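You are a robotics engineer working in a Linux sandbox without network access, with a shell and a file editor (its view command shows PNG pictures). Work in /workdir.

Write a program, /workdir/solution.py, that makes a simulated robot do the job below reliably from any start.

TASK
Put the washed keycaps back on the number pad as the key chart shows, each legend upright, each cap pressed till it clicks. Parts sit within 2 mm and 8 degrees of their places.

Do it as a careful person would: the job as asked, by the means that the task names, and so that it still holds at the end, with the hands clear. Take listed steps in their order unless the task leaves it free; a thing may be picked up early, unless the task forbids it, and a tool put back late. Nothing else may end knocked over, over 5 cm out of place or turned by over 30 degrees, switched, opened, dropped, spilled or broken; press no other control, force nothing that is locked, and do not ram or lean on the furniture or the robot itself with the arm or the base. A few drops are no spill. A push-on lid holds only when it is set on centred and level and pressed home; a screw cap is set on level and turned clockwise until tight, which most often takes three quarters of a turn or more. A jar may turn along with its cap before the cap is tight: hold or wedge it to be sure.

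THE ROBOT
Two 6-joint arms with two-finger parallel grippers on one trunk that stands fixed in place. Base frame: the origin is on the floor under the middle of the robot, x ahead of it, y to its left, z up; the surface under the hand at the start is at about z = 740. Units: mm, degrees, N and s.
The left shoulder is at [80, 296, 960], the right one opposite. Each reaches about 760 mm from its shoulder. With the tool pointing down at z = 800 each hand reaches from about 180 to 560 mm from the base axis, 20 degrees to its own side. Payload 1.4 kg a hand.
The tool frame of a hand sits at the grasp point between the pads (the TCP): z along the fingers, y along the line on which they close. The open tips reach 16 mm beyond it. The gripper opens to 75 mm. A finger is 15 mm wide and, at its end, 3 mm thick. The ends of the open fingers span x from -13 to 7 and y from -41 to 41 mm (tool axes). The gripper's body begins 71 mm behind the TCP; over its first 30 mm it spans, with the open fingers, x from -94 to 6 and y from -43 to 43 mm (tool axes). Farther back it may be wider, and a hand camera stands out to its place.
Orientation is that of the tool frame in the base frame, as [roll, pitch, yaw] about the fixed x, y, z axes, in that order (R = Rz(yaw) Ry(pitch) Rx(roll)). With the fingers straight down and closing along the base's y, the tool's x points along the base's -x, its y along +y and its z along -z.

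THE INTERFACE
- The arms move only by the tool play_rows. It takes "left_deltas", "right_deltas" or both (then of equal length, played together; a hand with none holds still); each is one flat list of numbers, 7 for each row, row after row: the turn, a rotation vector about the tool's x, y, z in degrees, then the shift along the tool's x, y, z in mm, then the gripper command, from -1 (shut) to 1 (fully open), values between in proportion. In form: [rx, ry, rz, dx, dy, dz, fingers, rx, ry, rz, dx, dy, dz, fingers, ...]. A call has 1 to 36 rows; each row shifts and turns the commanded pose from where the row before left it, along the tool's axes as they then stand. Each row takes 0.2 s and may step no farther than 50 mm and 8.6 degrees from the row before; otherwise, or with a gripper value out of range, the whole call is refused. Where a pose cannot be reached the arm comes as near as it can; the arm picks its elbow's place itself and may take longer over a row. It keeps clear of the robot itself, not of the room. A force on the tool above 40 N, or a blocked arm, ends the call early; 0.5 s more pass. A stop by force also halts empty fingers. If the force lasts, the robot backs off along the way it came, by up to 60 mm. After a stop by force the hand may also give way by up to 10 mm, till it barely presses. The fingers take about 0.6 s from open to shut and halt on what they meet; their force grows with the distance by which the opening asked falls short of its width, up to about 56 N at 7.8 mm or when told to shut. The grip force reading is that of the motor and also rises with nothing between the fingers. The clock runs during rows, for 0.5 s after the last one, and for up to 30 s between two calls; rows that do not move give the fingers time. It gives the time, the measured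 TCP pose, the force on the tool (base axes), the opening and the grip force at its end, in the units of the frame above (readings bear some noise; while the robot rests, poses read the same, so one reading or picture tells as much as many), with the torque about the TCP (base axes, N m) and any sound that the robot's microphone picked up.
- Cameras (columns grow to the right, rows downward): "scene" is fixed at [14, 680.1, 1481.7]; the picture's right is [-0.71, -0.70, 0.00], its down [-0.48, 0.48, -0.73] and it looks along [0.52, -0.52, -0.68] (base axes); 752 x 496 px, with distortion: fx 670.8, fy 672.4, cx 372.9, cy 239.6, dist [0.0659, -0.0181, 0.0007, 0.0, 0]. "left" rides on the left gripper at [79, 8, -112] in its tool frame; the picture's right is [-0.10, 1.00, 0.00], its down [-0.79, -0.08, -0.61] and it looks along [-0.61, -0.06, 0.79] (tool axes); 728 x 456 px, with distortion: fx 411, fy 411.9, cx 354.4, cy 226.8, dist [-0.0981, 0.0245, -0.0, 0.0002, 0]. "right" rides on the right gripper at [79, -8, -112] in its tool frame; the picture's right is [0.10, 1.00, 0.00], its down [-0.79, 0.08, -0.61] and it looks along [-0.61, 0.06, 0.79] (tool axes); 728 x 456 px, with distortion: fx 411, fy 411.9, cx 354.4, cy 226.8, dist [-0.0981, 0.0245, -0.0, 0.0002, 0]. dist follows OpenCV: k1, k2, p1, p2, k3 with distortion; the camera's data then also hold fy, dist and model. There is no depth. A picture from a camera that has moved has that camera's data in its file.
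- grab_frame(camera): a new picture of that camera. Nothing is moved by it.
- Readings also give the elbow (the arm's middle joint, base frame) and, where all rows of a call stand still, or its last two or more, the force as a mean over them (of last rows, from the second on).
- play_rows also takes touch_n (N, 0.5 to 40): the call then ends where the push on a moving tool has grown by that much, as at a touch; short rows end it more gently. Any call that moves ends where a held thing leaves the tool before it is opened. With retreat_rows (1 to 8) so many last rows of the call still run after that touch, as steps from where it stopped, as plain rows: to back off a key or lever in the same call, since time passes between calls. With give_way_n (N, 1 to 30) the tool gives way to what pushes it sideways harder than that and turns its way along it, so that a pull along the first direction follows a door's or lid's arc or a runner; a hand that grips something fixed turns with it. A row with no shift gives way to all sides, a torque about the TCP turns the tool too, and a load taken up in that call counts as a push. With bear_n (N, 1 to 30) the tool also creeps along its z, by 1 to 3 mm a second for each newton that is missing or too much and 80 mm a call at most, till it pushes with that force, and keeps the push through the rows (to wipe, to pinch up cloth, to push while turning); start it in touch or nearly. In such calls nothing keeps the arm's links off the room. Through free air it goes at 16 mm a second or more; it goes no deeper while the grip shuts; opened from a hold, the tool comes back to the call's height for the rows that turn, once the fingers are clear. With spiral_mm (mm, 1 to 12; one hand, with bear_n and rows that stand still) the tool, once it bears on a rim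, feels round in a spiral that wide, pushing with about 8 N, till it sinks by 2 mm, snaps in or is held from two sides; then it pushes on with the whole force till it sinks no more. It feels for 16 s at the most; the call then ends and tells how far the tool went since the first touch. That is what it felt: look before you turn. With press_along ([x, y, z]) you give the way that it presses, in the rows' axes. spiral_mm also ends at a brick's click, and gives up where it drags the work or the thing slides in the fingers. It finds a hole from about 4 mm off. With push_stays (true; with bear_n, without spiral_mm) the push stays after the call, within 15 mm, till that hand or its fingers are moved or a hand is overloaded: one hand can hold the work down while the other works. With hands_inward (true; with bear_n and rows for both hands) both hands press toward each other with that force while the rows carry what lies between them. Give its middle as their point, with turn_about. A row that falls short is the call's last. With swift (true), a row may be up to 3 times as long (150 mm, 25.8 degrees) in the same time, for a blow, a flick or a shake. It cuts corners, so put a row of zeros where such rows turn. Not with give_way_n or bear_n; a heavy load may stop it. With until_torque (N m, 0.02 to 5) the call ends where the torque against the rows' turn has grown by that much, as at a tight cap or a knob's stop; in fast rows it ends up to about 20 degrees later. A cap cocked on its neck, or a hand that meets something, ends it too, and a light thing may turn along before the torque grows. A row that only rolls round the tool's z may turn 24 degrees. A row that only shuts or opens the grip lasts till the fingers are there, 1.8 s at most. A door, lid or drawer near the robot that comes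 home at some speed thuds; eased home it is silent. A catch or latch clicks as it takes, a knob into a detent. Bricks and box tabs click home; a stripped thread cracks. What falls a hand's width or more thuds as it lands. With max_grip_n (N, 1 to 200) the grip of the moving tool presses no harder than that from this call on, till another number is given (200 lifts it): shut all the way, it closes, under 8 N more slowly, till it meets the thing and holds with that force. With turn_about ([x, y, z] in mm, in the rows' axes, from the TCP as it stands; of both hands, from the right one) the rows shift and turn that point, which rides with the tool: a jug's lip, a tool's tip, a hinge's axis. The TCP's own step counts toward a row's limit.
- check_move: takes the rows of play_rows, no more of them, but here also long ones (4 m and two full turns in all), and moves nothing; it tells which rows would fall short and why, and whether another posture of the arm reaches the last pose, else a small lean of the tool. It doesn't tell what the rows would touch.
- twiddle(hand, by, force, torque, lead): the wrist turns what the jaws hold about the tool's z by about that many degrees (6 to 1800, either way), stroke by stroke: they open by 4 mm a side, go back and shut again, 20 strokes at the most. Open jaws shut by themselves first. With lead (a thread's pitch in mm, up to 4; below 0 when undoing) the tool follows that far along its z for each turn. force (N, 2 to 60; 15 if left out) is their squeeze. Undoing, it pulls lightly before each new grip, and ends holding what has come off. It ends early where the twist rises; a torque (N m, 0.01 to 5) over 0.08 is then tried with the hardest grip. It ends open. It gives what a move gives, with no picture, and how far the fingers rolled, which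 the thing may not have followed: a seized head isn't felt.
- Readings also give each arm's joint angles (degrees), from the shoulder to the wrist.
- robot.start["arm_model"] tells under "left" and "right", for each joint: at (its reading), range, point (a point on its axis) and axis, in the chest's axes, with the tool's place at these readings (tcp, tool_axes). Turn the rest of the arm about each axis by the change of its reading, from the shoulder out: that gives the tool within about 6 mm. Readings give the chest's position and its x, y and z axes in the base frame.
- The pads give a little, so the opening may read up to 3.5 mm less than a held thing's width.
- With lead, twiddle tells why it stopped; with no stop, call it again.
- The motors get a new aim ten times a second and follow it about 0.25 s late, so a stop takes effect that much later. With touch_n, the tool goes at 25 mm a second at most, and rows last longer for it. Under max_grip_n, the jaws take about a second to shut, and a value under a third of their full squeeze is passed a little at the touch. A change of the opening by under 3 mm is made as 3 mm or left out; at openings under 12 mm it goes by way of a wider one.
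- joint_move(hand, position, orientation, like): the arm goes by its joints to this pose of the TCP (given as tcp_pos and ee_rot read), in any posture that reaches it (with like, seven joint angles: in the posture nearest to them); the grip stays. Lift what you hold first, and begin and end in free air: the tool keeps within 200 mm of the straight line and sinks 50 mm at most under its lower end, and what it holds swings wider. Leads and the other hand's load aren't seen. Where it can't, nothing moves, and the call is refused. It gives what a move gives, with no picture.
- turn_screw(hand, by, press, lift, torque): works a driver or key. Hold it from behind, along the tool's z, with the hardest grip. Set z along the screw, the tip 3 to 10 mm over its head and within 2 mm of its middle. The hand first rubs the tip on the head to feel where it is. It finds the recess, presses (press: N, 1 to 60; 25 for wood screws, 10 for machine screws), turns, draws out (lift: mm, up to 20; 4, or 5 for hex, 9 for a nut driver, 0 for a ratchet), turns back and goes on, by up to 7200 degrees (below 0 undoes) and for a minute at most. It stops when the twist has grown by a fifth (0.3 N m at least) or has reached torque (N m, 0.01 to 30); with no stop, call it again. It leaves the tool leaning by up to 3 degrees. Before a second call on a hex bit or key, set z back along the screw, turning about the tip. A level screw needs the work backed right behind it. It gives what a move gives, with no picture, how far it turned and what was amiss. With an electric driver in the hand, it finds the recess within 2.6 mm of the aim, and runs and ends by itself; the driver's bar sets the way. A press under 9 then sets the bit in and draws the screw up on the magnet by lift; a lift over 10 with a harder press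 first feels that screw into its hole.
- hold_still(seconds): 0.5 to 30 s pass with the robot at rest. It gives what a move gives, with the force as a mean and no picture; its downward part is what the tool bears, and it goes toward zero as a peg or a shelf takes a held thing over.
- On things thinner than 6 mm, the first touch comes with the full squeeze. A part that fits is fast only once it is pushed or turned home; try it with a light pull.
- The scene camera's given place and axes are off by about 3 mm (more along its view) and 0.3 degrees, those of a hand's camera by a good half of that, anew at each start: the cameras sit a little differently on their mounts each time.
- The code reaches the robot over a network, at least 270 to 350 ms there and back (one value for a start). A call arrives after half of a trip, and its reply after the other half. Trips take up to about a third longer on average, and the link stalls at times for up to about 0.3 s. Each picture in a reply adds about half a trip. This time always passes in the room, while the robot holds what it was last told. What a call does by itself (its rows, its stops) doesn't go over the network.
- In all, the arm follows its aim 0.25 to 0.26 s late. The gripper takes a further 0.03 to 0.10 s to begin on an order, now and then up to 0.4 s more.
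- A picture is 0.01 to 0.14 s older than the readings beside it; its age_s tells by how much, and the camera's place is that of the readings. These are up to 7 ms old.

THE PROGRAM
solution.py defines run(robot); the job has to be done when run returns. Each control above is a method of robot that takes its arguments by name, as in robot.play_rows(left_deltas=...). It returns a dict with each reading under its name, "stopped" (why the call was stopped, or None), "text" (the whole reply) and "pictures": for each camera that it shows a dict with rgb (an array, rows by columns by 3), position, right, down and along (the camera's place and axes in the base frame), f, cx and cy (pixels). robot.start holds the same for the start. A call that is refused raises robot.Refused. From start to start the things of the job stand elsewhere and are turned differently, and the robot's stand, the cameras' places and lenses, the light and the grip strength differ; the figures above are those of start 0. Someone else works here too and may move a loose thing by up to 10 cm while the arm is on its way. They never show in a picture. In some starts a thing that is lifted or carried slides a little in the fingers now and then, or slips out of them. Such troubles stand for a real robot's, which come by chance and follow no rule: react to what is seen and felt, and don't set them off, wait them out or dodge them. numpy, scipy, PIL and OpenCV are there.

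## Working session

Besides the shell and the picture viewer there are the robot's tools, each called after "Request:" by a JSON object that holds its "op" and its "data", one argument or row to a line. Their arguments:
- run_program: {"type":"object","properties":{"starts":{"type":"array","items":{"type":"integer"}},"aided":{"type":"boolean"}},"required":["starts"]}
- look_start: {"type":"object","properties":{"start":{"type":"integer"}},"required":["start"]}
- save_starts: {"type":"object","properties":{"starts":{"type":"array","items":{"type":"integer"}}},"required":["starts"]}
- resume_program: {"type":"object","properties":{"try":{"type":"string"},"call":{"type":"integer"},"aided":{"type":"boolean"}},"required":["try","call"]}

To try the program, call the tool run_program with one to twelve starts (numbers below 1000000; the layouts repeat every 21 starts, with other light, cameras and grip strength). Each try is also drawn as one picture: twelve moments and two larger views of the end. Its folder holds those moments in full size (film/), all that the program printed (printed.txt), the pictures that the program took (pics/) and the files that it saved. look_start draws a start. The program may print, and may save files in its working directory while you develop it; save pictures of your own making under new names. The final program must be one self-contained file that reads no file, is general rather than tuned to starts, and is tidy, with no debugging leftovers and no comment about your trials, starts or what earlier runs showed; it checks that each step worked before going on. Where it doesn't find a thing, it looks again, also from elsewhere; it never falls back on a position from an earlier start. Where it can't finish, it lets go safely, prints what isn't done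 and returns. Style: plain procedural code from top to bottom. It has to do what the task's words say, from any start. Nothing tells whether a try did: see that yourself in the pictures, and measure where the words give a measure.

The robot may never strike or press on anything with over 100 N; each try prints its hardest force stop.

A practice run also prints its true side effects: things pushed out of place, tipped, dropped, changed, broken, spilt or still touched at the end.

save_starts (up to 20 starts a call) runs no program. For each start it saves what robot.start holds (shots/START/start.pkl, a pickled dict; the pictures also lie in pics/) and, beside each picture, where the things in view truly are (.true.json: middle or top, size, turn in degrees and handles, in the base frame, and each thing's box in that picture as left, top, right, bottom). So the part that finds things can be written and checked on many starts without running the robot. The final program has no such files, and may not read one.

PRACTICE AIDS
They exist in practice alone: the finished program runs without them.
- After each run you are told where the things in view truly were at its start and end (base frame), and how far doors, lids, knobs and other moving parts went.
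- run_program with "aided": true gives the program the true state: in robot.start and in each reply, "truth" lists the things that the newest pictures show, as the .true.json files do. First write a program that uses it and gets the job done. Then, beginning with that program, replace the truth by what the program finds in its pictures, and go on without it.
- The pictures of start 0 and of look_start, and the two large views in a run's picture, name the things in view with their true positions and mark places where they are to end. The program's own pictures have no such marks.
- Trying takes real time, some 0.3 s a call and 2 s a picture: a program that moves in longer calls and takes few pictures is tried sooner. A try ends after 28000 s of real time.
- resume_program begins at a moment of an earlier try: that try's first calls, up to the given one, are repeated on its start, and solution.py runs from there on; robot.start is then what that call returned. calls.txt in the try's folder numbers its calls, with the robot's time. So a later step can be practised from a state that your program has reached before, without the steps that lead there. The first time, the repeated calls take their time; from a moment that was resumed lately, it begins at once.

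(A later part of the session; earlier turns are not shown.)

View /workdir/dev/v.png

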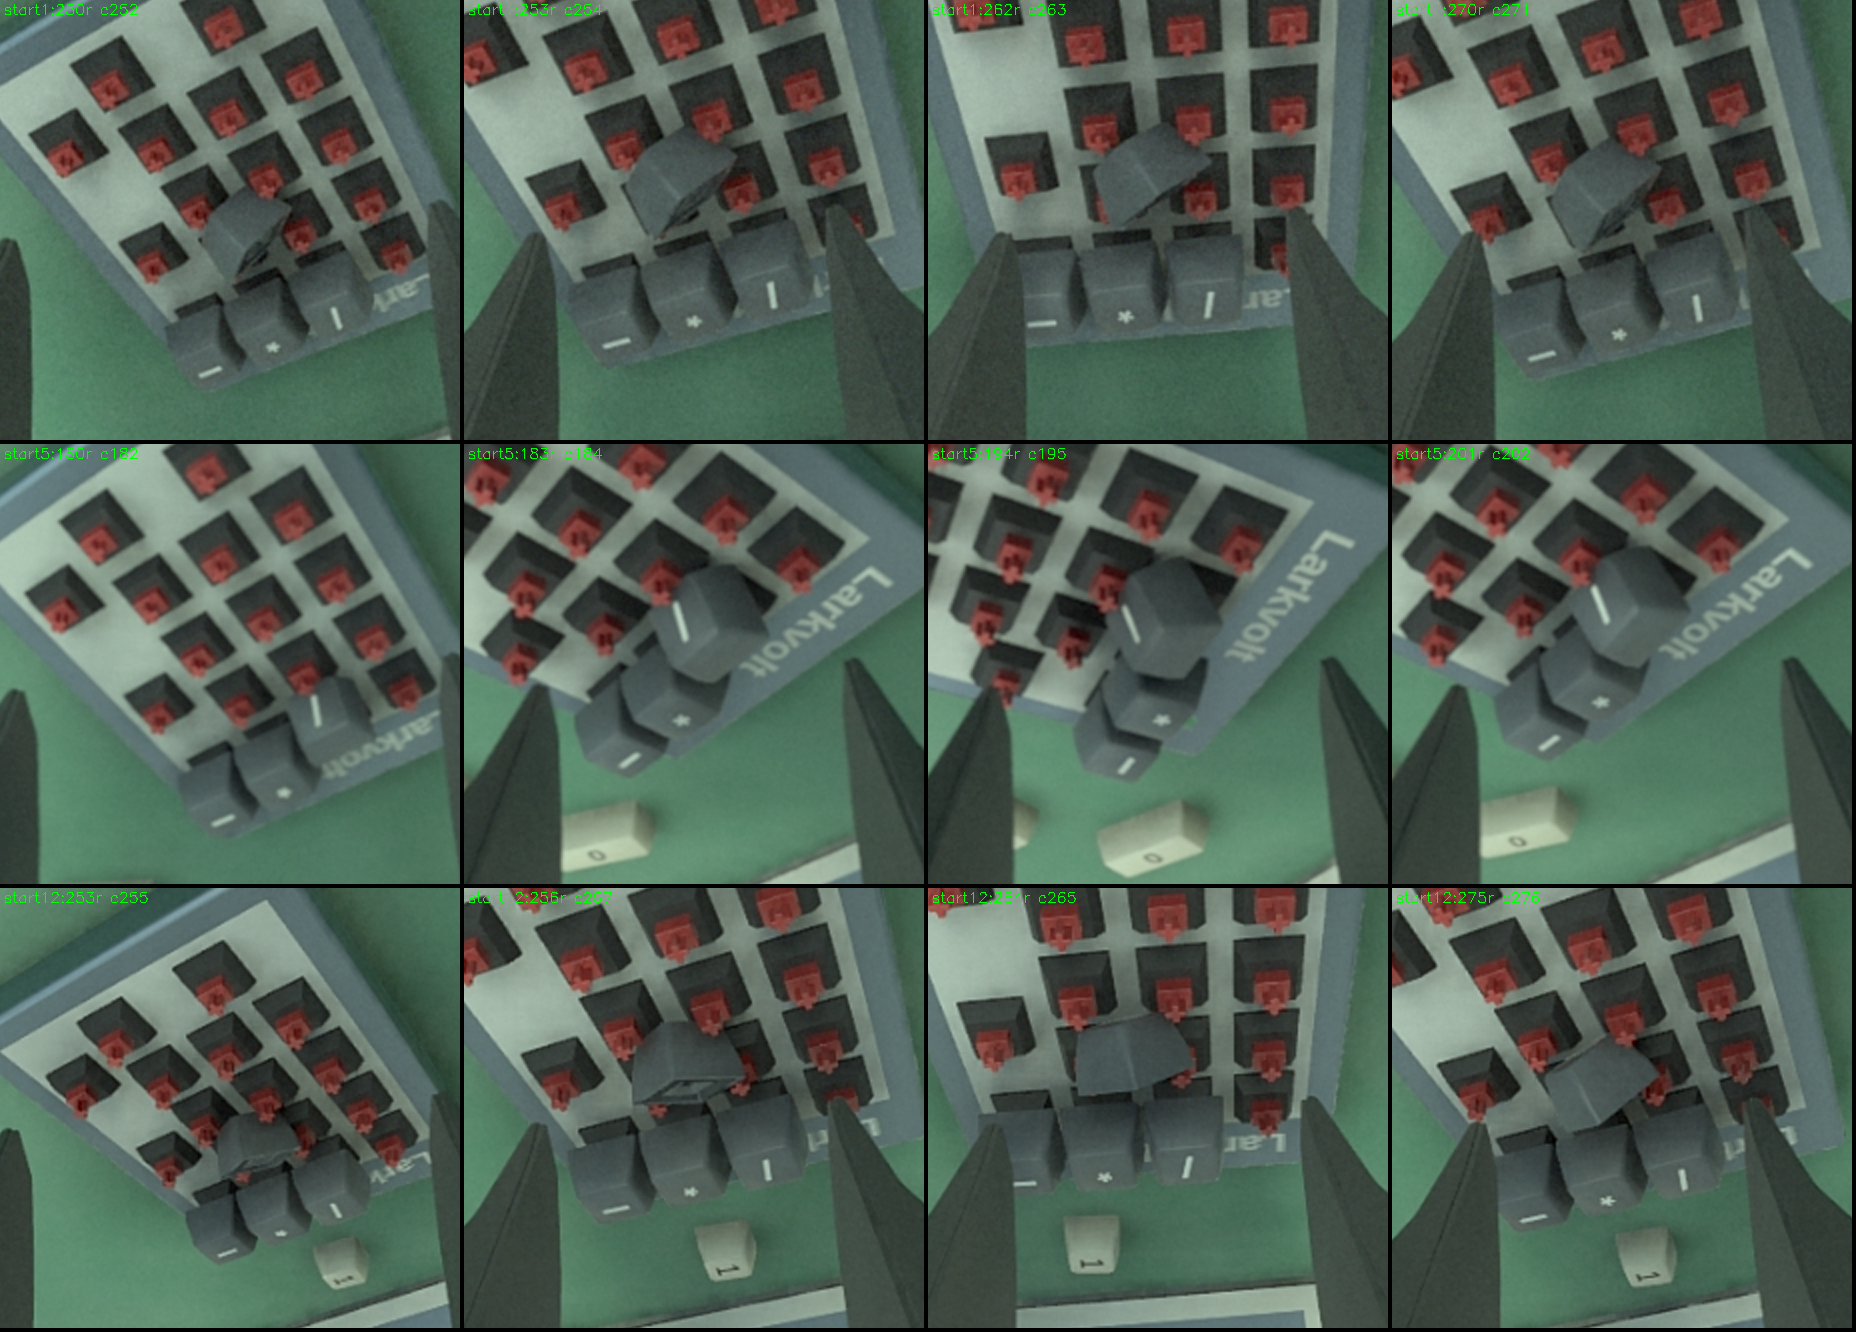

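```bash
cd /workdir && wc -l src/*.py && cat dev/build.sh && cat dev/r1.py dev/r2.py && cat src/a_geom.py src/b_edges.py
```

```text
  146 src/a_geom.py
  217 src/b_edges.py
  253 src/c_motion.py
  169 src/d_see.py
   79 src/e_legend.py
  265 src/f_world.py
  267 src/g_plan.py
  405 src/h_act.py
   75 src/z_dev.py
 1876 total
#!/bin/bash
# usage: build.sh [extra.py]  -> development build
cd /workdir; cat src/[a-y]_*.py src/z_dev.py > dev/lib.py; cat dev/lib.py $1 > solution.py
STOP_AFTER = 99
def run(robot):
    try:
        begin(Counted(robot))
        for hand in HANDS:
            calibrate(hand, developed(robot.start["pictures"][hand]))
        survey()
        work()
        for hand in HANDS:
            if hand not in S.parked: park(hand)
    finally:
        dump()
STOP_AFTER = 4
MAX_CALLS = 330
def run(robot):
    rng = np.random.default_rng(int(abs(robot.start["left_tcp_pos"][0] * 1000 + robot.start["right_tcp_pos"][1] * 10)))
    MISHAPS.extend([(0, rng.uniform(-70, -10), rng.uniform(5, 50), rng.uniform(0, 10)), (1, -130, 30, 25), (2, rng.uniform(-6, 6), rng.uniform(-6, 6), -5), (3, rng.uniform(-20, 0), rng.uniform(-25, 0), 0)])
    try:
        begin(Counted(robot))
        for hand in HANDS:
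            calibrate(hand, developed(robot.start["pictures"][hand]))
        survey()
        work()
    finally:
        dump()
"""Put the keycaps back on the number pad, guided by the hand cameras.

Units are mm and degrees. Poses are 4 x 4 matrices. A cap's frame sits in the middle
of its underside, x towards the top of its legend; the pad's frame sits on the table
under the middle of the keys, x towards the maker's name.
"""
from collections import Counter
from functools import cache, partial
from itertools import product
from types import SimpleNamespace

import cv2
import numpy as np
from numpy.linalg import inv, norm
from scipy.ndimage import gaussian_filter1d, maximum_filter1d
from scipy.optimize import linear_sum_assignment

TABLE_Z = 740.0
PITCH = 19.05
PLATE_Z = 16.0
STEM_TOP = 28.3
SEAT_Z = 24.0
CAP_HEIGHT = 12.3
UPRIGHT, ON_SIDE, ON_TOP = 0, 101, 180

# The key chart: row (towards the back) and column (towards the left), in key pitches.
CHART = {"Num": (2, 1.5), "/": (2, 0.5), "*": (2, -0.5), "-": (2, -1.5),
         "7": (1, 1.5), "8": (1, 0.5), "9": (1, -0.5), "+": (0.5, -1.5),
         "4": (0, 1.5), "5": (0, 0.5), "6": (0, -0.5),
         "1": (-1, 1.5), "2": (-1, 0.5), "3": (-1, -0.5), "Enter": (-1.5, -1.5),
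         "0": (-2, 1), ".": (-2, -0.5)}

MAT, CASE, PLATE, BLACK, RED, LIGHT, DARK, ORANGE, FINGER = range(9)
COLOURS = np.array([(62, 108, 78), (60, 74, 92), (130, 138, 132), (22, 26, 28), (125, 35, 35),
                    (128, 143, 114), (56, 70, 66), (160, 85, 25), (38, 42, 40)], float)

HANDS = ("left", "right")
JOINTS = [0, 1, 3, 4, 5, 6]
FRICTION = np.array([0.46, 1.4, 0.5, 0.7, 0.64, 0.6])
STIFFNESS = np.array([1.4, 1.4, 1.4, 0.2, 0.2, 0.2])
SHOULDER_OUT, UPPER_ARM, FOREARM, WRIST_LINK, WRIST, STRAIGHT_ELBOW = 20, 264, 252.2, 74, (-44, 0, -166.25), 13.76
MOUNT = {"left": (-28.46, -31.36, 91.76, 79, 8, -112), "right": (-30.59, -27.72, 81.1, 79, -8, -112)}

S = SimpleNamespace()


# ---------------------------------------------------------------- poses

def turn(vector):
    return cv2.Rodrigues(np.radians(np.asarray(vector, float)))[0]


def turn_vector(R):
    sine = np.array([R[2, 1] - R[1, 2], R[0, 2] - R[2, 0], R[1, 0] - R[0, 1]]) / 2
    size, cosine = norm(sine), (np.trace(R) - 1) / 2
    if cosine < -0.99:
        return np.degrees(cv2.Rodrigues(np.ascontiguousarray(R))[0].ravel())
    return np.degrees(sine * (np.arctan2(size, cosine) / size if size > 1e-9 else 1))


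def frame(R, position):
    T = np.eye(4)
    T[:3, :3], T[:3, 3] = R, position
    return T


def pose(six):
    return frame(turn(six[:3]), six[3:])


def six(T):
    return np.r_[turn_vector(T[:3, :3]), T[:3, 3]]


def shift(x, y, z):
    return frame(np.eye(3), (x, y, z))


def flat(x, y, yaw, z=TABLE_Z):
    return pose((0, 0, yaw, x, y, z))


def yaw_of(T):
    return np.degrees(np.arctan2(T[1, 0], T[0, 0]))


def wrap(angle, period=360):
    return (angle + period / 2) % period - period / 2


def apply(T, points):
    return np.asarray(points, float) @ T[:3, :3].T + T[:3, 3]


def difference(A, B):
    """The turn and the shift, in the outer frame, that take pose B to pose A."""
    return np.r_[turn_vector(A[:3, :3] @ B[:3, :3].T), A[:3, 3] - B[:3, 3]]


def moved(T, change):
    return frame(turn(change[:3]) @ T[:3, :3], T[:3, 3] + change[3:])


# ---------------------------------------------------------------- arm kinematics

def forward(hand, q):
    """The tool's pose at joint angles q, and its change for a degree of each joint."""
    model = S.robot.start["arm_model"][hand]
    R, t, points, axes = np.eye(3), np.array(S.robot.start["chest position"]), [], []
    for angle, i in zip(q, JOINTS):
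        axis, point = np.array(model["axis"][i]), np.array(model["point"][i])
        axis /= norm(axis)
        points.append(R @ point + t)
        axes.append(R @ axis)
        step = turn(axis * (angle - model["at"][i]))
        t, R = t + R @ (point - step @ point), R @ step
    u, _, v = np.linalg.svd(R @ np.array(model["tool_axes"]).T)
    T = frame(u @ v, R @ model["tcp"] + t)
    return T, np.c_[axes, np.radians(np.cross(axes, T[:3, 3] - points))].T


def arm_base(hand):
    return np.add(S.robot.start["chest position"], S.robot.start["arm_model"][hand]["point"][0]) * (1, 1, 0)


def inverse(hand, T):
    """Joint angles for a tool pose, elbow up. Beyond its reach the arm points at the pose."""
    mirror = 1 if hand == "left" else -1
    wrist = apply(T, WRIST) - arm_base(hand)
    heading = np.degrees(np.arctan2(wrist[1], wrist[0]))
    M = turn((0, 0, -heading)) @ T[:3, :3] * (-1, 1, -1)
    pitch, side, roll = np.arctan2(M[0, 2], M[2, 2]), -np.arcsin(M[1, 2]), np.arctan2(M[1, 0], M[1, 1])
    out = norm(wrist[:2]) + WRIST_LINK * np.sin(pitch) - SHOULDER_OUT
    up = wrist[2] + WRIST_LINK * np.cos(pitch) - S.robot.start["chest position"][2]
    bend = np.arccos(np.clip((out ** 2 + up ** 2 - UPPER_ARM ** 2 - FOREARM ** 2) / (2 * UPPER_ARM * FOREARM), -1, 1))
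    lean = np.arctan2(out, up) - np.arctan2(FOREARM * np.sin(bend), UPPER_ARM + FOREARM * np.cos(bend))
    lean, bend, pitch, side, roll = np.degrees([lean, bend, pitch, side, roll])
    bend += STRAIGHT_ELBOW
    return np.array([-mirror * heading, lean, bend, 180 + pitch - lean - bend, 90 + mirror * side, mirror * roll])


def read_pose(reply, hand):
    roll, pitch, yaw = reply[hand + "_ee_rot"]
    return frame(turn((0, 0, yaw)) @ turn((0, pitch, 0)) @ turn((roll, 0, 0)), reply[hand + "_tcp_pos"])


# ---------------------------------------------------------------- solid models

EDGES = np.array([(0, 1), (1, 2), (2, 3), (3, 0), (4, 5), (5, 6), (6, 7), (7, 4), (0, 4), (1, 5), (2, 6), (3, 7)])
FACES = np.array([(0, 1, 5), (1, 2, 6), (2, 3, 7), (3, 0, 4), (4, 5, 6), (0, 2, 1)])
TOP_FACE = 4


def block(middle, foot, top, z0, z1):
    """The eight corners of a tapered block with the given half sizes at foot and top."""
    signs = np.array([(1, 1), (-1, 1), (-1, -1), (1, -1)])
    return np.r_[np.c_[signs * foot + middle, [z0] * 4], np.c_[signs * top + middle, [z1] * 4]]


def colour_of(key):
    return ORANGE if key == "Enter" else DARK if key in ("Num", "/", "*", "-", "+") else LIGHT


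def extra_size(key):
    return np.array([key in ("+", "Enter"), key == "0"]) * PITCH / 2


def cap_corners(key):
    return block((0, 0), 9 + extra_size(key), 6.87 + extra_size(key), 0, CAP_HEIGHT)


def resting(key, roll):
    """The pose of a cap that rests at the origin, rolled backwards by so much about its longer axis."""
    R = turn((0, -roll, 0)) @ turn((0, 0, 90 if roll and extra_size(key)[0] else 0))
    corners = cap_corners(key) @ R.T
    return frame(R, -np.r_[corners[:, :2].mean(0), corners[:, 2].min()])


def cap_model(key, roll=0):
    return apply(resting(key, roll), cap_corners(key))[None], np.array([colour_of(key)])


def symmetry(key, roll):
    """The least turn on the table after which a cap's outline is the same."""
    return 360 if roll % 180 else 180 if extra_size(key).any() else 90


def seat(key):
    return shift(*np.multiply(CHART[key], PITCH), SEAT_Z)


def pad_model(seated):
    solids = [block((5.27, 0), (62, 46.13), (62, 46.13), 2, PLATE_Z - 0.8),
              block((0, 0), (48.62, 39.05), (48.62, 39.05), PLATE_Z - 0.02, PLATE_Z)]
    colours = [CASE, PLATE]
    for key in CHART:
        at = seat(key)[:2, 3]
        solids.append(block(at, 6.96, 5.32, PLATE_Z, PLATE_Z + 4.67))
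        solids.append(block(at, (2.6, 3.35), (2.6, 3.35), PLATE_Z + 4.67, PLATE_Z + 8.04))
        colours += [BLACK, RED]
        if key in seated:
            solids.append(apply(seat(key), cap_corners(key)))
            colours.append(colour_of(key))
        else:
            solids += [block(at, half, half, PLATE_Z + 8.04, STEM_TOP) for half in ((1.95, 0.55), (0.55, 1.95))]
            colours += [RED, RED]
    return np.array(solids), np.array(colours)


TIP = np.array([6.4, 0, 15.0])


def gripper_model(width):
    """Both fingers and the gripper's body, in the tool frame."""
    solids = []
    for inner in (-width / 2 - 1e-3, width / 2 + 1e-3):
        rings = [[(front, inner, z), (back, inner, z),
                  (back, inner + np.sign(inner) * thick, z), (front, inner + np.sign(inner) * thick, z)]
                 for front, back, thick, z in ((6.4, -5.3, 2.75, 14.8), (6.2, -25.4, 7.56, -11.3), (7, -42.8, 23.95, -53.2))]
        solids += [rings[1] + rings[0], rings[2] + rings[1]]
    half = (50, 62)
    solids.append(block((-44, 0), half, half, -85, -57))
    return np.array(solids, float), np.full(5, FINGER)


def placed(T, model):
    return apply(T, model[0]), model[1]


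def joined(models):
    return np.concatenate([m[0] for m in models]), np.concatenate([m[1] for m in models])


# ---------------------------------------------------------------- fitting models to a picture

def contrast(a, b):
    """The direction of the change of colour from b to a; against the mat, without what shading would give."""
    change, other = COLOURS[a] - COLOURS[b], a + b - MAT
    if MAT in (a, b) and other != FINGER:
        shaded, part = (COLOURS[MAT], 1) if other in (LIGHT, ORANGE) else (COLOURS[other], 0.85)
        change = change - part * shaded * (change @ shaded) / (shaded @ shaded)
    return change / max(norm(change), 1)


CONTRAST = np.array([[contrast(a, b) for b in range(len(COLOURS))] for a in range(len(COLOURS))])


def project(picture, points):
    x, y = points[..., 0] / points[..., 2], points[..., 1] / points[..., 2]
    k1, k2, p1, p2, k3 = picture["dist"]
    r = x * x + y * y
    return np.stack([picture["f"] * (x * k + 2 * p1 * x * y + p2 * (r + 2 * x * x)) + picture["cx"],
                     picture["fy"] * (y * k + p1 * (r + 2 * y * y) + 2 * p2 * x * y) + picture["cy"]], -1)


def rays(picture, pixels):
    K = np.array([[picture["f"], 0, picture["cx"]], [0, picture["fy"], picture["cy"]], [0, 0, 1]])
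    plain = cv2.undistortPoints(np.asarray(pixels, float).reshape(-1, 1, 2), K, np.asarray(picture["dist"], float))
    return np.c_[plain[:, 0], np.ones(len(plain))]


def cast(solids, directions):
    """For each ray from the camera: the depth, solid and face that it meets first."""
    a, b, c = (solids[:, FACES[:, i]] for i in range(3))
    normals = np.cross(b - a, c - a)
    normals *= np.sign((normals * (a - solids.mean(1)[:, None])).sum(2))[..., None]
    offsets = (normals * a).sum(2)
    outline = solids[..., :2] / np.maximum(solids[..., 2:], 1)
    depth, solid, face = np.full(len(directions), 1e9), np.full(len(directions), -1), np.zeros(len(directions), int)
    x, y = directions[:, 0], directions[:, 1]
    for i, (low, high) in enumerate(zip(outline.min(1), outline.max(1))):
        k = np.nonzero((x >= low[0]) & (x <= high[0]) & (y >= low[1]) & (y <= high[1]))[0]
        slope = directions[k] @ normals[i].T
        t = offsets[i] / np.where(abs(slope) < 1e-9, 1e-9, slope)
        entry = np.where(slope < 0, t, 0)
        first = entry.max(1)
        hit = (first < np.where(slope >= 0, t, 1e9).min(1)) & (first < depth[k])
        depth[k[hit]], solid[k[hit]], face[k[hit]] = first[hit], i, entry.argmax(1)[hit]
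    return depth, solid, face


def edge_points(picture, scene, count, spacing=3.0):
    """Points on the visible edges of the scene's first solids, their normals, and the change of colour across."""
    solids, colours = scene
    starts, ends = (solids[:count, EDGES[:, i]].reshape(-1, 3) for i in range(2))
    across = ends / ends[:, 2:] - starts / starts[:, 2:]
    length = norm(across, axis=1) * picture["f"] * (np.minimum(starts[:, 2], ends[:, 2]) > 20)
    n = np.clip((length - 2) // spacing, 0, 150).astype(int)
    edge = np.repeat(np.arange(len(n)), n)
    part = (np.arange(len(edge)) - np.repeat(np.cumsum(n) - n, n) + 1) / (n[edge] + 1)
    points = starts[edge] + (ends - starts)[edge] * part[:, None]
    normals = across[edge][:, [1, 0, 2]] * (-1, 1, 0) / norm(across[edge], axis=1)[:, None]
    directions, pixels = points / points[:, 2:], project(picture, points)
    inside = ((pixels > 4) & (pixels < np.array(picture["rgb"].shape[1::-1]) - 5) & (abs(directions[:, :2]) < 1.2)).all(1)
    points, normals, directions = points[inside], normals[inside], directions[inside]
    probes = [directions + normals * offset / picture["f"] for offset in (0, 0.3, -0.3, 1.6, -1.6)]
    depth, solid, _ = (a.reshape(5, -1) for a in cast(solids, np.vstack(probes)))
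    seen = np.r_[colours, MAT][solid]
    good = (depth[0] > points[:, 2] - 0.3) & (seen[1] == seen[3]) & (seen[2] == seen[4]) & (seen[1] != seen[2])
    return points[good], normals[good], CONTRAST[seen[1], seen[2]][good]


def find_edges(picture, points, normals, change, reach):
    """Search across each model edge for the picture's edge: its place, direction and weight."""
    pixels = project(picture, points)
    normals = project(picture, points + normals * 0.01) - pixels
    normals /= norm(normals, axis=1)[:, None]
    steps = np.arange(-reach - 2, reach + 2.01, 0.25)
    line = (pixels[:, None] + normals[:, None] * steps[:, None]).astype(np.float32)
    values = cv2.remap(picture["rgb"], line[..., 0], line[..., 1], cv2.INTER_CUBIC, borderMode=cv2.BORDER_REPLICATE)
    profile = np.einsum("nsc,nc->ns", values, change)
    slope = gaussian_filter1d(profile, 2.5, axis=1, order=1) * 4
    i, k = np.arange(len(slope)), 8 + (slope * np.exp(-0.5 * (steps / (1.5 * reach)) ** 2))[:, 8:-8].argmax(1)
    for _ in range(2):
        k = k + np.where(slope[i, k + 1] > slope[i, k], 1, np.where(slope[i, k - 1] > slope[i, k], -1, 0))
    before, peak, after = slope[i, k - 1], slope[i, k], slope[i, k + 1]
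    offset = steps[k] + np.clip(0.5 * (before - after) / np.minimum(before - 2 * peak + after, -1e-6), -1, 1) / 4
    weight = np.minimum(peak / 10, 1) * ((peak > 2.5) & (peak >= before) & (peak >= after))
    return pixels + normals * offset[:, None], normals, weight


def slid(picture, T, model, others, reach):
    """Slide a model across the picture, by up to so many pixels, to where its edges match best."""
    points, normals, change = edge_points(picture, joined([placed(T, model)] + others), len(model[0]), 5.0)
    if len(points) < 10:
        return T
    smooth = cv2.GaussianBlur(picture["rgb"], (0, 0), 1.2)
    steps = np.arange(-reach, reach + 0.1, 1.5)
    moves = np.dstack(np.meshgrid(steps, steps)).reshape(-1, 2)
    pixels = project(picture, points)[:, None] + moves
    ahead, behind = (cv2.remap(smooth, (pixels + side * normals[:, None, :2]).astype(np.float32), None,
                               cv2.INTER_LINEAR, borderMode=cv2.BORDER_REPLICATE) for side in (1.5, -1.5))
    match = np.tanh(np.einsum("nsc,nc->ns", ahead - behind, change) / 25).mean(0)
    return shift(*moves[match.argmax()] * points[:, 2].mean() / picture["f"], 0) @ T


def fit(picture, T, model, others, spread, reaches=(6, 4, 2, 2)):
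    """Refine a model's pose T in the camera's frame by its edges.

    spread is how far T may be off, about and along the model's own axes. Gives the pose,
    the information that the picture holds on it, and the share and count of matching edges."""
    guess, prior = T, np.diag(1 / np.square(np.array(spread, float)))
    for reach in reaches:
        points, normals, change = edge_points(picture, joined([placed(T, model)] + others), len(model[0]))
        if len(points) < 10:
            return SimpleNamespace(T=guess, information=np.zeros((6, 6)), share=0.0, count=0, points=0)
        found, normals, strength = find_edges(picture, points, normals, change, reach)
        points = apply(inv(T), points)
        pixels = project(picture, apply(T, points))
        J = np.stack([((project(picture, apply(T @ pose(d / 100), points)) - pixels) * normals).sum(1) * 100
                      for d in np.eye(6)], 1)
        for _ in range(4):
            error = ((found - project(picture, apply(T, points))) * normals).sum(1)
            weight = strength / (1 + (4 * error / reach) ** 2)
            information = J.T @ (J * weight[:, None])
            T = T @ pose(np.linalg.solve(information + prior, J.T @ (weight * error) + prior @ six(inv(T) @ guess)))
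    good = (strength > 0) & (abs(error) < 0.8)
    if DEBUG:  #DEV
        picture.setdefault("marks", []).append((found - normals * error[:, None], good))  #DEV
    return SimpleNamespace(T=T, information=information, share=good.mean(), count=int(good.sum()), points=len(good))
```

```bash
cd /workdir && cat src/c_motion.py src/d_see.py
```

```text
# ---------------------------------------------------------------- where the hands truly are

# Per arm the filter holds: four joint offsets that turn the tool, an offset of its place in the base
# and in the tool frame, five terms that vary with posture, and a local rest that fades as the arm moves.
ARM_SPREAD = np.r_[0.8, 3.5, 3.5, 3.5, [4] * 6, [2] * 5]
LOCAL_SPREAD = np.array([0.35, 0.35, 0.35, 1.5, 1.5, 1.5])
ARM_STATE = {"left": slice(0, 21), "right": slice(21, 42)}
LOCAL_STATE = {"left": slice(15, 21), "right": slice(36, 42)}
PAD_STATE = slice(42, 45)


def error_terms(hand, q):
    """How the filter's state turns and shifts the tool at joint angles q."""
    T, J = forward(hand, q)
    terms = np.zeros((6, 45))
    arm = terms[:, ARM_STATE[hand]]
    arm[:3, :4] = J[:3, [0, 3, 4, 5]]
    arm[3:, 4:15] = np.c_[np.eye(3), T[:3, :3] - S.home[hand][0][:3, :3], (J - S.home[hand][1])[3:, :5]]
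    arm[:, 15:] = np.eye(6)
    return terms


def pose_at(hand, q):
    """Where the tool truly stands at the joint readings q."""
    return moved(forward(hand, q)[0], error_terms(hand, q) @ S.state)


def tool_pose(hand):
    return moved(S.read[hand], error_terms(hand, S.joints[hand]) @ S.state)


def camera_pose(hand):
    return tool_pose(hand) @ S.mount[hand]


def joints_for(hand, T):
    """The joint readings at which the tool truly stands at T."""
    q = inverse(hand, T)
    for _ in range(2):
        q = inverse(hand, moved(T, -error_terms(hand, q) @ S.state))
    return q


def pad_pose():
    return flat(*S.state[PAD_STATE])


def learn(hand, seen, on_pad=False):
    """Update the filter from a fitted thing that lies flat on the table, or from the pad as a landmark."""
    tool = tool_pose(hand)
    found = tool @ S.mount[hand] @ seen.T
    expected = pad_pose() if on_pad else flat(found[0, 3], found[1, 3], yaw_of(found))
    terms = error_terms(hand, S.joints[hand])
    terms[3:] += np.radians(np.cross(terms[:3].T, found[:3, 3] - tool[:3, 3])).T
    terms[[3, 4, 2], PAD_STATE] = -np.eye(3)
    axes = np.kron(np.eye(2), found[:3, :3])
    floor = np.diag(np.square([0.15] * 3 + [0.2] * 3 if on_pad else [2] * 3 + [0.5] * 3))
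    noise = axes @ inv(seen.information + 1e-4 * np.eye(6)) @ axes.T * 0.6 + floor
    rows = slice(None) if on_pad else [0, 1, 5]
    terms, noise, error = terms[rows], noise[rows][:, rows], difference(expected, found)[rows]
    if error @ np.linalg.solve(terms @ S.doubt @ terms.T + noise, error) > 35:
        print("      SURPRISE", on_pad, error)  #DEV
        if not on_pad:
            return
        S.doubt[PAD_STATE, PAD_STATE] += np.diag(np.square([50, 50, 20]))
    gain = S.doubt @ terms.T @ inv(terms @ S.doubt @ terms.T + noise)
    S.state = S.state + gain @ error
    S.doubt = S.doubt - gain @ terms @ S.doubt
    S.doubt = (S.doubt + S.doubt.T) / 2


def take_pose(hand, T, q):
    """Note a new reading of the tool's pose; what was learnt locally fades with the way gone."""
    at, J = forward(hand, q)
    q = q + np.linalg.solve(J, difference(T, at))
    keep, local = np.exp(-(norm(q - S.joints[hand]) + 0.2) / 25), LOCAL_STATE[hand]
    S.state[local] *= keep
    S.doubt[local] *= keep
    S.doubt[:, local] *= keep
    S.doubt[local, local] += np.diag((1 - keep ** 2) * LOCAL_SPREAD ** 2)
    S.read[hand], S.joints[hand] = T, q


def take_reading(reply):
    S.reading = reply
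    for hand in HANDS:
        take_pose(hand, read_pose(reply, hand), np.array(reply[hand + "_joint angles"])[JOINTS])


def begin(robot):
    S.robot, S.reading = robot, robot.start
    S.read = {hand: read_pose(robot.start, hand) for hand in HANDS}
    S.joints = {hand: np.array(robot.start[hand + "_joint angles"])[JOINTS] for hand in HANDS}
    S.aim, S.aim_joints = dict(S.read), dict(S.joints)
    S.opening = {hand: S.reading[hand + "_width"] for hand in HANDS}
    S.mount = {hand: pose(MOUNT[hand]) for hand in HANDS}
    S.calibrated, S.fresh = {hand: 0 for hand in HANDS}, {hand: 0 for hand in HANDS}
    S.seated, S.caps, S.held, S.pad_found = set(), [], None, False
    S.tries, S.trim, S.pad_before, S.mislaid = Counter(), np.zeros(6), None, None
    S.bare, S.parked = np.zeros(MAP.shape[:2], bool), set()
    S.home = {hand: forward(hand, (0, 40, 80, 40, 90, 0)) for hand in HANDS}
    S.state = np.zeros(45)
    S.doubt = np.diag(np.r_[ARM_SPREAD, LOCAL_SPREAD, ARM_SPREAD, LOCAL_SPREAD, 100, 100, 20] ** 2)
    S.unknown, S.views = search_area(), survey_views()


# ---------------------------------------------------------------- moving

LIFTING, WRIST_JOINTS = [1, 3], [3, 4, 5]
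FIRM, GENTLE = 25, 4


def friction(hand, q):
    """How far each joint's aim must lead it before it moves. The shoulder's grows as the arm reaches out."""
    radius = norm((forward(hand, q)[0][:3, 3] - arm_base(hand))[:2])
    return FRICTION + (0, np.interp(radius, (250, 340, 470, 640), (-0.7, -0.28, 0.02, 0.3)), 0, 0, 0, 0)


def send(hand, aims, **options):
    """Aim the joints at a list of angles, a row each; an entry may also be a new opening. Gives what was heard."""
    S.parked.discard(hand)
    S.fresh[hand] -= 1
    rows = []
    for aim in aims:
        if np.ndim(aim) == 0:
            S.opening[hand], aim = aim, S.aim_joints[hand]
        step = six(inv(S.aim[hand]) @ forward(hand, aim)[0])
        parts = int(max(norm(step[:3]) / 7.5, norm(step[3:]) / 40)) + 1
        for between in np.linspace(S.aim_joints[hand], aim, parts + 1)[1:]:
            T = forward(hand, between)[0]
            rows.append([*six(inv(S.aim[hand]) @ T), min(S.opening[hand] / 37.5 - 1, 1)])
            S.aim[hand] = T
        S.aim_joints[hand] = aim
    heard = ""
    for first in range(0, len(rows), 36):
        take_reading(S.robot.play_rows(**{hand + "_deltas": np.ravel(rows[first:first + 36]).tolist()}, **options))
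        heard += " ".join(line for line in S.reading["text"].splitlines() if line.startswith("heard"))
        if S.reading["stopped"] or "out of reach" in S.reading["text"]:
            S.aim[hand], S.aim_joints[hand], S.fresh[hand] = S.read[hand], S.joints[hand], 0
            break
    trace(hand, len(rows))  #DEV
    return heard


def renew_aim(hand):
    """When the commanded pose is in doubt, send the arm to where it stands, so that it is known exactly."""
    if S.fresh[hand] > 0:
        return
    try:
        reply = S.robot.joint_move(hand=hand, position=S.reading[hand + "_tcp_pos"],
                                   orientation=S.reading[hand + "_ee_rot"])
    except S.robot.Refused:
        print("      RENEW REFUSED")  #DEV
        return
    S.aim[hand], S.aim_joints[hand], S.fresh[hand] = S.read[hand], S.joints[hand], 40
    take_reading(reply)


def play(hand, path):
    """Lead the joints through a list of angles with their friction made up for, and leave them slack."""
    aims, side = [], np.zeros(6)
    for before, q in zip([S.joints[hand]] + path, path):
        side = np.clip(side + (q - before) / 0.1, -1, 1)
        aims.append(q + side * friction(hand, q))
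    send(hand, aims + aims[-1:] + path[-1:], max_grip_n=GENTLE)
    if (abs(S.joints[hand] - path[-1]) > FRICTION + 0.6).any():
        S.fresh[hand] = 0


def grip_pose(tilt, ahead, height):
    """The tool's pose over a point: leaning outwards, the fingers' lowest corners so far ahead and above."""
    R = turn((0, 180 - tilt, 0))
    return frame(R, (ahead, 0, height) - R @ TIP)


def eased(start, end, count):
    return [start + (end - start) * (1 - np.cos(a)) / 2 for a in np.linspace(0, np.pi, count + 1)[1:]]


def tip_error(hand, q, T):
    return difference(T @ shift(*TIP), pose_at(hand, q) @ shift(*TIP))


def solved(hand, q, T, joints, scale=np.diag([0.02, 0.02, 0.2, 1, 1, 1])):
    """The angles that, from q and by these joints alone, bring the fingertips nearest to where they are at T."""
    q = q.copy()
    for _ in range(3):
        q[joints] += np.linalg.lstsq(scale @ forward(hand, q)[1][:, joints], scale @ tip_error(hand, q, T))[0]
    return q


def raised(hand, q, height):
    return solved(hand, q, shift(0, 0, height) @ pose_at(hand, q), LIFTING)


def rise(hand, height):
    play(hand, [raised(hand, S.joints[hand], height * part) for part in (0.04, 0.1, 0.2, 0.35, 0.6, 1)])


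def settle(hand, q, height):
    """Come down on to joint angles q from this height, allowing for how far the last descents here missed."""
    renew_aim(hand)
    end = q - S.trim
    top = raised(hand, end, height)
    short = pose_at(hand, top)[2, 3] - tool_pose(hand)[2, 3]
    start = [raised(hand, S.joints[hand], short)] if short > 0 else []
    play(hand, start + [top + (end - top) * part for part in (0, 0, 0.35, 0.65, 0.87, 1)])
    S.trim = S.trim + np.clip(S.joints[hand] - q, -1, 1) * (0, 0.5, 0.15, 0.3, 0, 0)
    print("      miss", S.joints[hand] - q)  #DEV


def reach(hand, T, height, tolerance):
    """Bring the fingertips to within a tolerance of a pose: ahead, aside and in height.

    The joints stick and slip, so as few as will do are used: kicks of the wrist, or else a new descent."""
    scale = np.kron(np.eye(2), turn((0, 0, -yaw_of(T)))) / np.r_[3, 3, 2, tolerance][:, None]
    error = lambda q: abs(scale @ tip_error(hand, q, T)).max()
    kick, step = np.ones(6), np.zeros(6)
    for attempt in range(8):
        q, allowed = S.joints[hand], 1 + 0.06 * attempt
        print("      reach", scale @ tip_error(hand, q, T))  #DEV
        if error(q) < allowed or attempt and S.reading["stopped"]:
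            return
        last, step = step, solved(hand, q, T, WRIST_JOINTS, scale) - q
        if error(q + step) < allowed - 0.25 and abs(step[3:5]).max() < 1.2:
            step[abs(step) < 0.08] = 0
            kick = np.where(step * last > 0.5 * last ** 2, kick + 0.15, 1)
            send(hand, [q + step + np.sign(step) * kick * FRICTION] * 3 + [q + step])
        else:
            goal, step = solved(hand, q, T, [1] + WRIST_JOINTS, scale), np.zeros(6)
            settle(hand, goal if error(goal) < 0.75 else joints_for(hand, T), height)


def lower(hand, T, beyond, squeeze=GENTLE):
    """Go straight down to a pose and aim so far beyond it, so that what is met is pressed lightly."""
    q, end = S.joints[hand], solved(hand, S.joints[hand], T, LIFTING)
    past = raised(hand, end, -beyond)
    path = eased(q, end, 8)[1:-1] + [end + (past - end) * part for part in (0, 0.3, 0.6, 1, 1)]
    return send(hand, [p + np.sign(past - q) * friction(hand, q) for p in path], max_grip_n=squeeze)


def push(hand, force):
    """Press straight down on what holds the tool up, by aiming each joint as far ahead as its spring needs."""
    give = -np.degrees(forward(hand, S.joints[hand])[1][5]) / 1000 / STIFFNESS
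    aim = S.joints[hand] + give * force + friction(hand, S.joints[hand]) * (0, 1, 1, 0, 0, 0)
    return send(hand, np.linspace(S.aim_joints[hand], aim, 5)[[1, 2, 3, 4, 4]])


def ease_off(hand):
    """Take the push off the tool, so that it stays where it is when the fingers open."""
    send(hand, [(S.aim_joints[hand] + S.joints[hand]) / 2, S.joints[hand], S.joints[hand]])


# ---------------------------------------------------------------- finding things

def developed(picture):
    """A copy of the picture with its colours balanced on the green mat, and a mask of what is not mat."""
    rgb = picture["rgb"].astype(np.float32)
    smooth = cv2.GaussianBlur(rgb, (0, 0), 1.0)
    logs = np.log(smooth + 3)
    hue = logs[..., 1:2] - logs[..., ::2]
    green = (hue[..., 0] > 0.2) & (hue.sum(2) > 0.5) & (hue[..., 1] > 0.05)
    if not green.any():
        green[:] = True
    mask = (np.median(hue[green], axis=0) - hue > (0.16, 0.2)).any(2).astype(np.uint8)
    for operation in (cv2.MORPH_OPEN, cv2.MORPH_CLOSE):
        mask = cv2.morphologyEx(mask, operation, np.ones((3, 3), np.uint8))
    gain = COLOURS[MAT] / np.maximum(np.median(smooth[green], axis=0), 1)
    return dict(picture, rgb=rgb * gain.astype(np.float32), things=mask > 0)


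def snapshot(hand, tag=""):
    reply = S.robot.grab_frame(camera=hand)
    picture = developed(reply["pictures"][hand])
    keep(hand, picture, reply, tag)  #DEV
    return picture


def own_gripper(hand):
    return placed(inv(S.mount[hand]), gripper_model(S.reading[hand + "_width"]))


def calibrate(hand, picture):
    """Find how the camera truly sits on the hand, from the outline of the open fingers."""
    solids, colours = gripper_model(S.reading[hand + "_width"])
    given = inv(pose(MOUNT[hand]))
    seen = fit(picture, given, (solids[:4], colours[:4]), [placed(given, (solids[4:], colours[4:]))],
               (0.1, 0.1, 0.1, 4, 4, 4), (12, 8, 5, 3, 2, 2))
    if seen.count > S.calibrated[hand]:
        S.mount[hand], S.calibrated[hand] = inv(seen.T), seen.count
    return seen


def outline_mask(picture, solids, margin=0):
    mask = np.zeros(picture["rgb"].shape[:2], np.uint8)
    for solid in solids:
        line = solid[EDGES[:, 0]] + (solid[EDGES[:, 1]] - solid[EDGES[:, 0]]) * np.linspace(0, 1, 5)[:, None, None]
        line = line[line[..., 2] > 5]
        line = line[(abs(line[:, :2]) < 1.6 * line[:, 2:]).all(1)]
        if len(line) > 2:
            hull = cv2.convexHull((project(picture, line) * 16).round().astype(np.int32))
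            cv2.fillConvexPoly(mask, hull, 1, shift=4)
    return cv2.dilate(mask, np.ones((2 * margin + 1,) * 2, np.uint8)) > 0


def on_plane(picture, camera, pixel, z):
    direction = camera[:3, :3] @ rays(picture, pixel)[0]
    return camera[:3, 3] + direction * (z - camera[2, 3]) / min(direction[2], -0.05)


def sampled(picture, image, points):
    """The image at points given in the camera's frame; zero where they are out of view."""
    ahead = (abs(points[..., :2]) < 1.3 * points[..., 2:]).all(-1)
    pixels = np.where(ahead[..., None], project(picture, np.where(ahead[..., None], points, 1)), -9)
    return cv2.remap(np.asarray(image, np.float32), pixels.astype(np.float32), None, cv2.INTER_LINEAR)


def search_pad(hand, picture, front):
    """Look for the pad anywhere in the picture, by comparing its drawn likeness with a view from above."""
    camera, model = camera_pose(hand), pad_model(S.seated)
    step, level = 1.5, TABLE_Z + 20
    x, y = np.meshgrid(np.arange(250, 800, step), np.arange(-250, 450, step), indexing="ij")
    points = apply(inv(camera), np.dstack([x, y, np.full_like(x, level)]))
    known = sampled(picture, ~outline_mask(picture, joined(front)[0], 5), points)[..., None] > 0.99
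    view = (sampled(picture, picture["rgb"] / COLOURS[MAT], points) - 1) * known
    view = cv2.GaussianBlur(np.clip(view, -1, 1.2), (0, 0), 1.2)
    near = np.dstack([*np.meshgrid(*[np.arange(-60, 61) * step] * 2, indexing="ij"), np.zeros((121, 121))])
    guesses = []
    for yaw in range(-30, 31, 6):
        place = np.array([520, 100, level])
        for _ in range(2):
            directions = apply(inv(camera), place + near).reshape(-1, 3)
            solids = placed(inv(camera) @ flat(*place[:2], yaw), model)[0]
            hit = cast(solids, directions / np.maximum(directions[:, 2:], 1))[1]
            likeness = (COLOURS[np.r_[model[1], MAT][hit]] / COLOURS[MAT] - 1).reshape(121, 121, 3)
            likeness = cv2.GaussianBlur(likeness.astype(np.float32), (0, 0), 1.2)
            match = cv2.matchTemplate(view, likeness, cv2.TM_CCORR_NORMED)
            i, j = np.unravel_index(np.nan_to_num(match).argmax(), match.shape)
            place = np.array([x[i + 60, 0], y[0, j + 60], level])
        guesses.append((match[i, j], flat(*place[:2], yaw)))
    guesses.sort(key=lambda guess: -guess[0])
    fits = [fit(picture, inv(camera) @ T, model, front, (6, 6, 6, 15, 15, 15), (8, 6, 4, 3, 2, 2))
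            for _, T in guesses[:3]]
    return max(fits, key=lambda seen: seen.share * seen.count)


def farther(T, distance):
    return shift(*T[:3, 3] * distance / norm(T[:3, 3])) @ T


def fit_cap(picture, T, kind, roll, others, spread):
    """Fit a cap by its edges. Pale caps look a little larger, and so nearer, than they are; dark ones smaller."""
    nearer = -1.2 if colour_of(kind) == DARK else 1.15
    seen = fit(picture, farther(T, -nearer), cap_model(kind, roll), others, spread, (4, 3, 2, 2))
    seen.T, seen.kind, seen.roll = farther(seen.T, nearer), kind, roll
    return seen


def kinds_like(pixels):
    """A key of each shape that comes in the colour of these pixels."""
    red, _, blue = np.median(pixels, axis=0)
    if blue < 0.75 * red:
        return ["Enter"]
    red, _, blue = np.median(pixels[pixels.sum(1) >= np.percentile(pixels.sum(1), 55)], axis=0)
    return ["1", "0"] if blue < 1.055 * red else ["-", "+"]


def fit_patch(picture, camera, patch, hidden, front, roll):
    """Fit a cap that lies this way up to a patch of the picture that is of about a cap's size."""
    pixels = np.argwhere(patch)
    middle, (top, left), (bottom, right) = pixels.mean(0)[::-1], np.maximum(pixels.min(0) - 30, 0), pixels.max(0) + 30
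    part, shown = patch[top:bottom, left:right], ~hidden[top:bottom, left:right]
    tries = []
    for kind in kinds_like(picture["rgb"][patch]):
        corners = cap_model(kind, roll)[0][0]
        place = on_plane(picture, camera, middle, TABLE_Z + corners[:, 2].mean())
        for yaw in range(0, symmetry(kind, roll), 10):
            T = flat(*place[:2], yaw)
            hull = cv2.convexHull(project(picture, apply(inv(camera) @ T, corners)).astype(np.float32))
            moments = cv2.moments(hull)
            centre = np.array([moments["m10"], moments["m01"]]) / moments["m00"]
            T[:2, 3] += (place - on_plane(picture, camera, centre, place[2]))[:2]
            drawn = np.zeros(part.shape, np.uint8)
            cv2.fillConvexPoly(drawn, ((hull + middle - centre - (left, top)) * 16).astype(np.int32), 1, shift=4)
            both = drawn[part].sum()
            tries.append((both / (len(pixels) + drawn[shown].sum() - both), kind, T))
    tries.sort(key=lambda t: -t[0])
    other_ways = [t for t in tries if abs(wrap(yaw_of(t[2]) - yaw_of(tries[0][2]))) > 45 and roll == ON_SIDE]
    fits = []
    for overlap, kind, T in tries[:1] + other_ways[:1]:
        fits.append(fit_cap(picture, inv(camera) @ T, kind, roll, front, (1.5, 1.5, 10, 5, 5, 5)))
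        fits[-1].overlap = overlap
    return max(fits, key=merit)


def merit(seen):
    return seen.share + 2 * seen.overlap


def find_caps(hand, picture, front):
    """Fit a cap to each cap-sized patch on the mat; front lists the models of what else is in view."""
    camera, hidden = camera_pose(hand), outline_mask(picture, joined(front)[0], 4)
    rim = np.pad(hidden[3:-3, 3:-3], 3, constant_values=True)
    rim = cv2.dilate(rim.astype(np.uint8), np.ones((3, 3), np.uint8)) > 0
    count, labels, stats, middles = cv2.connectedComponentsWithStats((picture["things"] & ~hidden).astype(np.uint8))
    found = []
    for i in range(1, count):
        distance = apply(inv(camera), on_plane(picture, camera, middles[i], TABLE_Z + 6))[2]
        if not 150 < stats[i, 4] * (distance / picture["f"]) ** 2 < 1500 or distance > 450:
            continue
        patch = labels == i
        whole = rim[patch].sum() < 0.8 * np.sqrt(stats[i, 4])
        seen = fit_patch(picture, camera, patch, hidden, front, UPRIGHT)
        if whole and norm(seen.T[:3, 3]) < 340 and read_legend(top_face(picture, seen.T, seen.kind), seen.kind) is None:
            seen = max([seen] + [fit_patch(picture, camera, patch, hidden, front, roll) for roll in (ON_SIDE, ON_TOP)],
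                       key=merit)
        seen.whole = whole and seen.overlap > 0.7
        if seen.overlap > 0.6 and seen.share > 0.5:
            found.append(seen)
    return found
```

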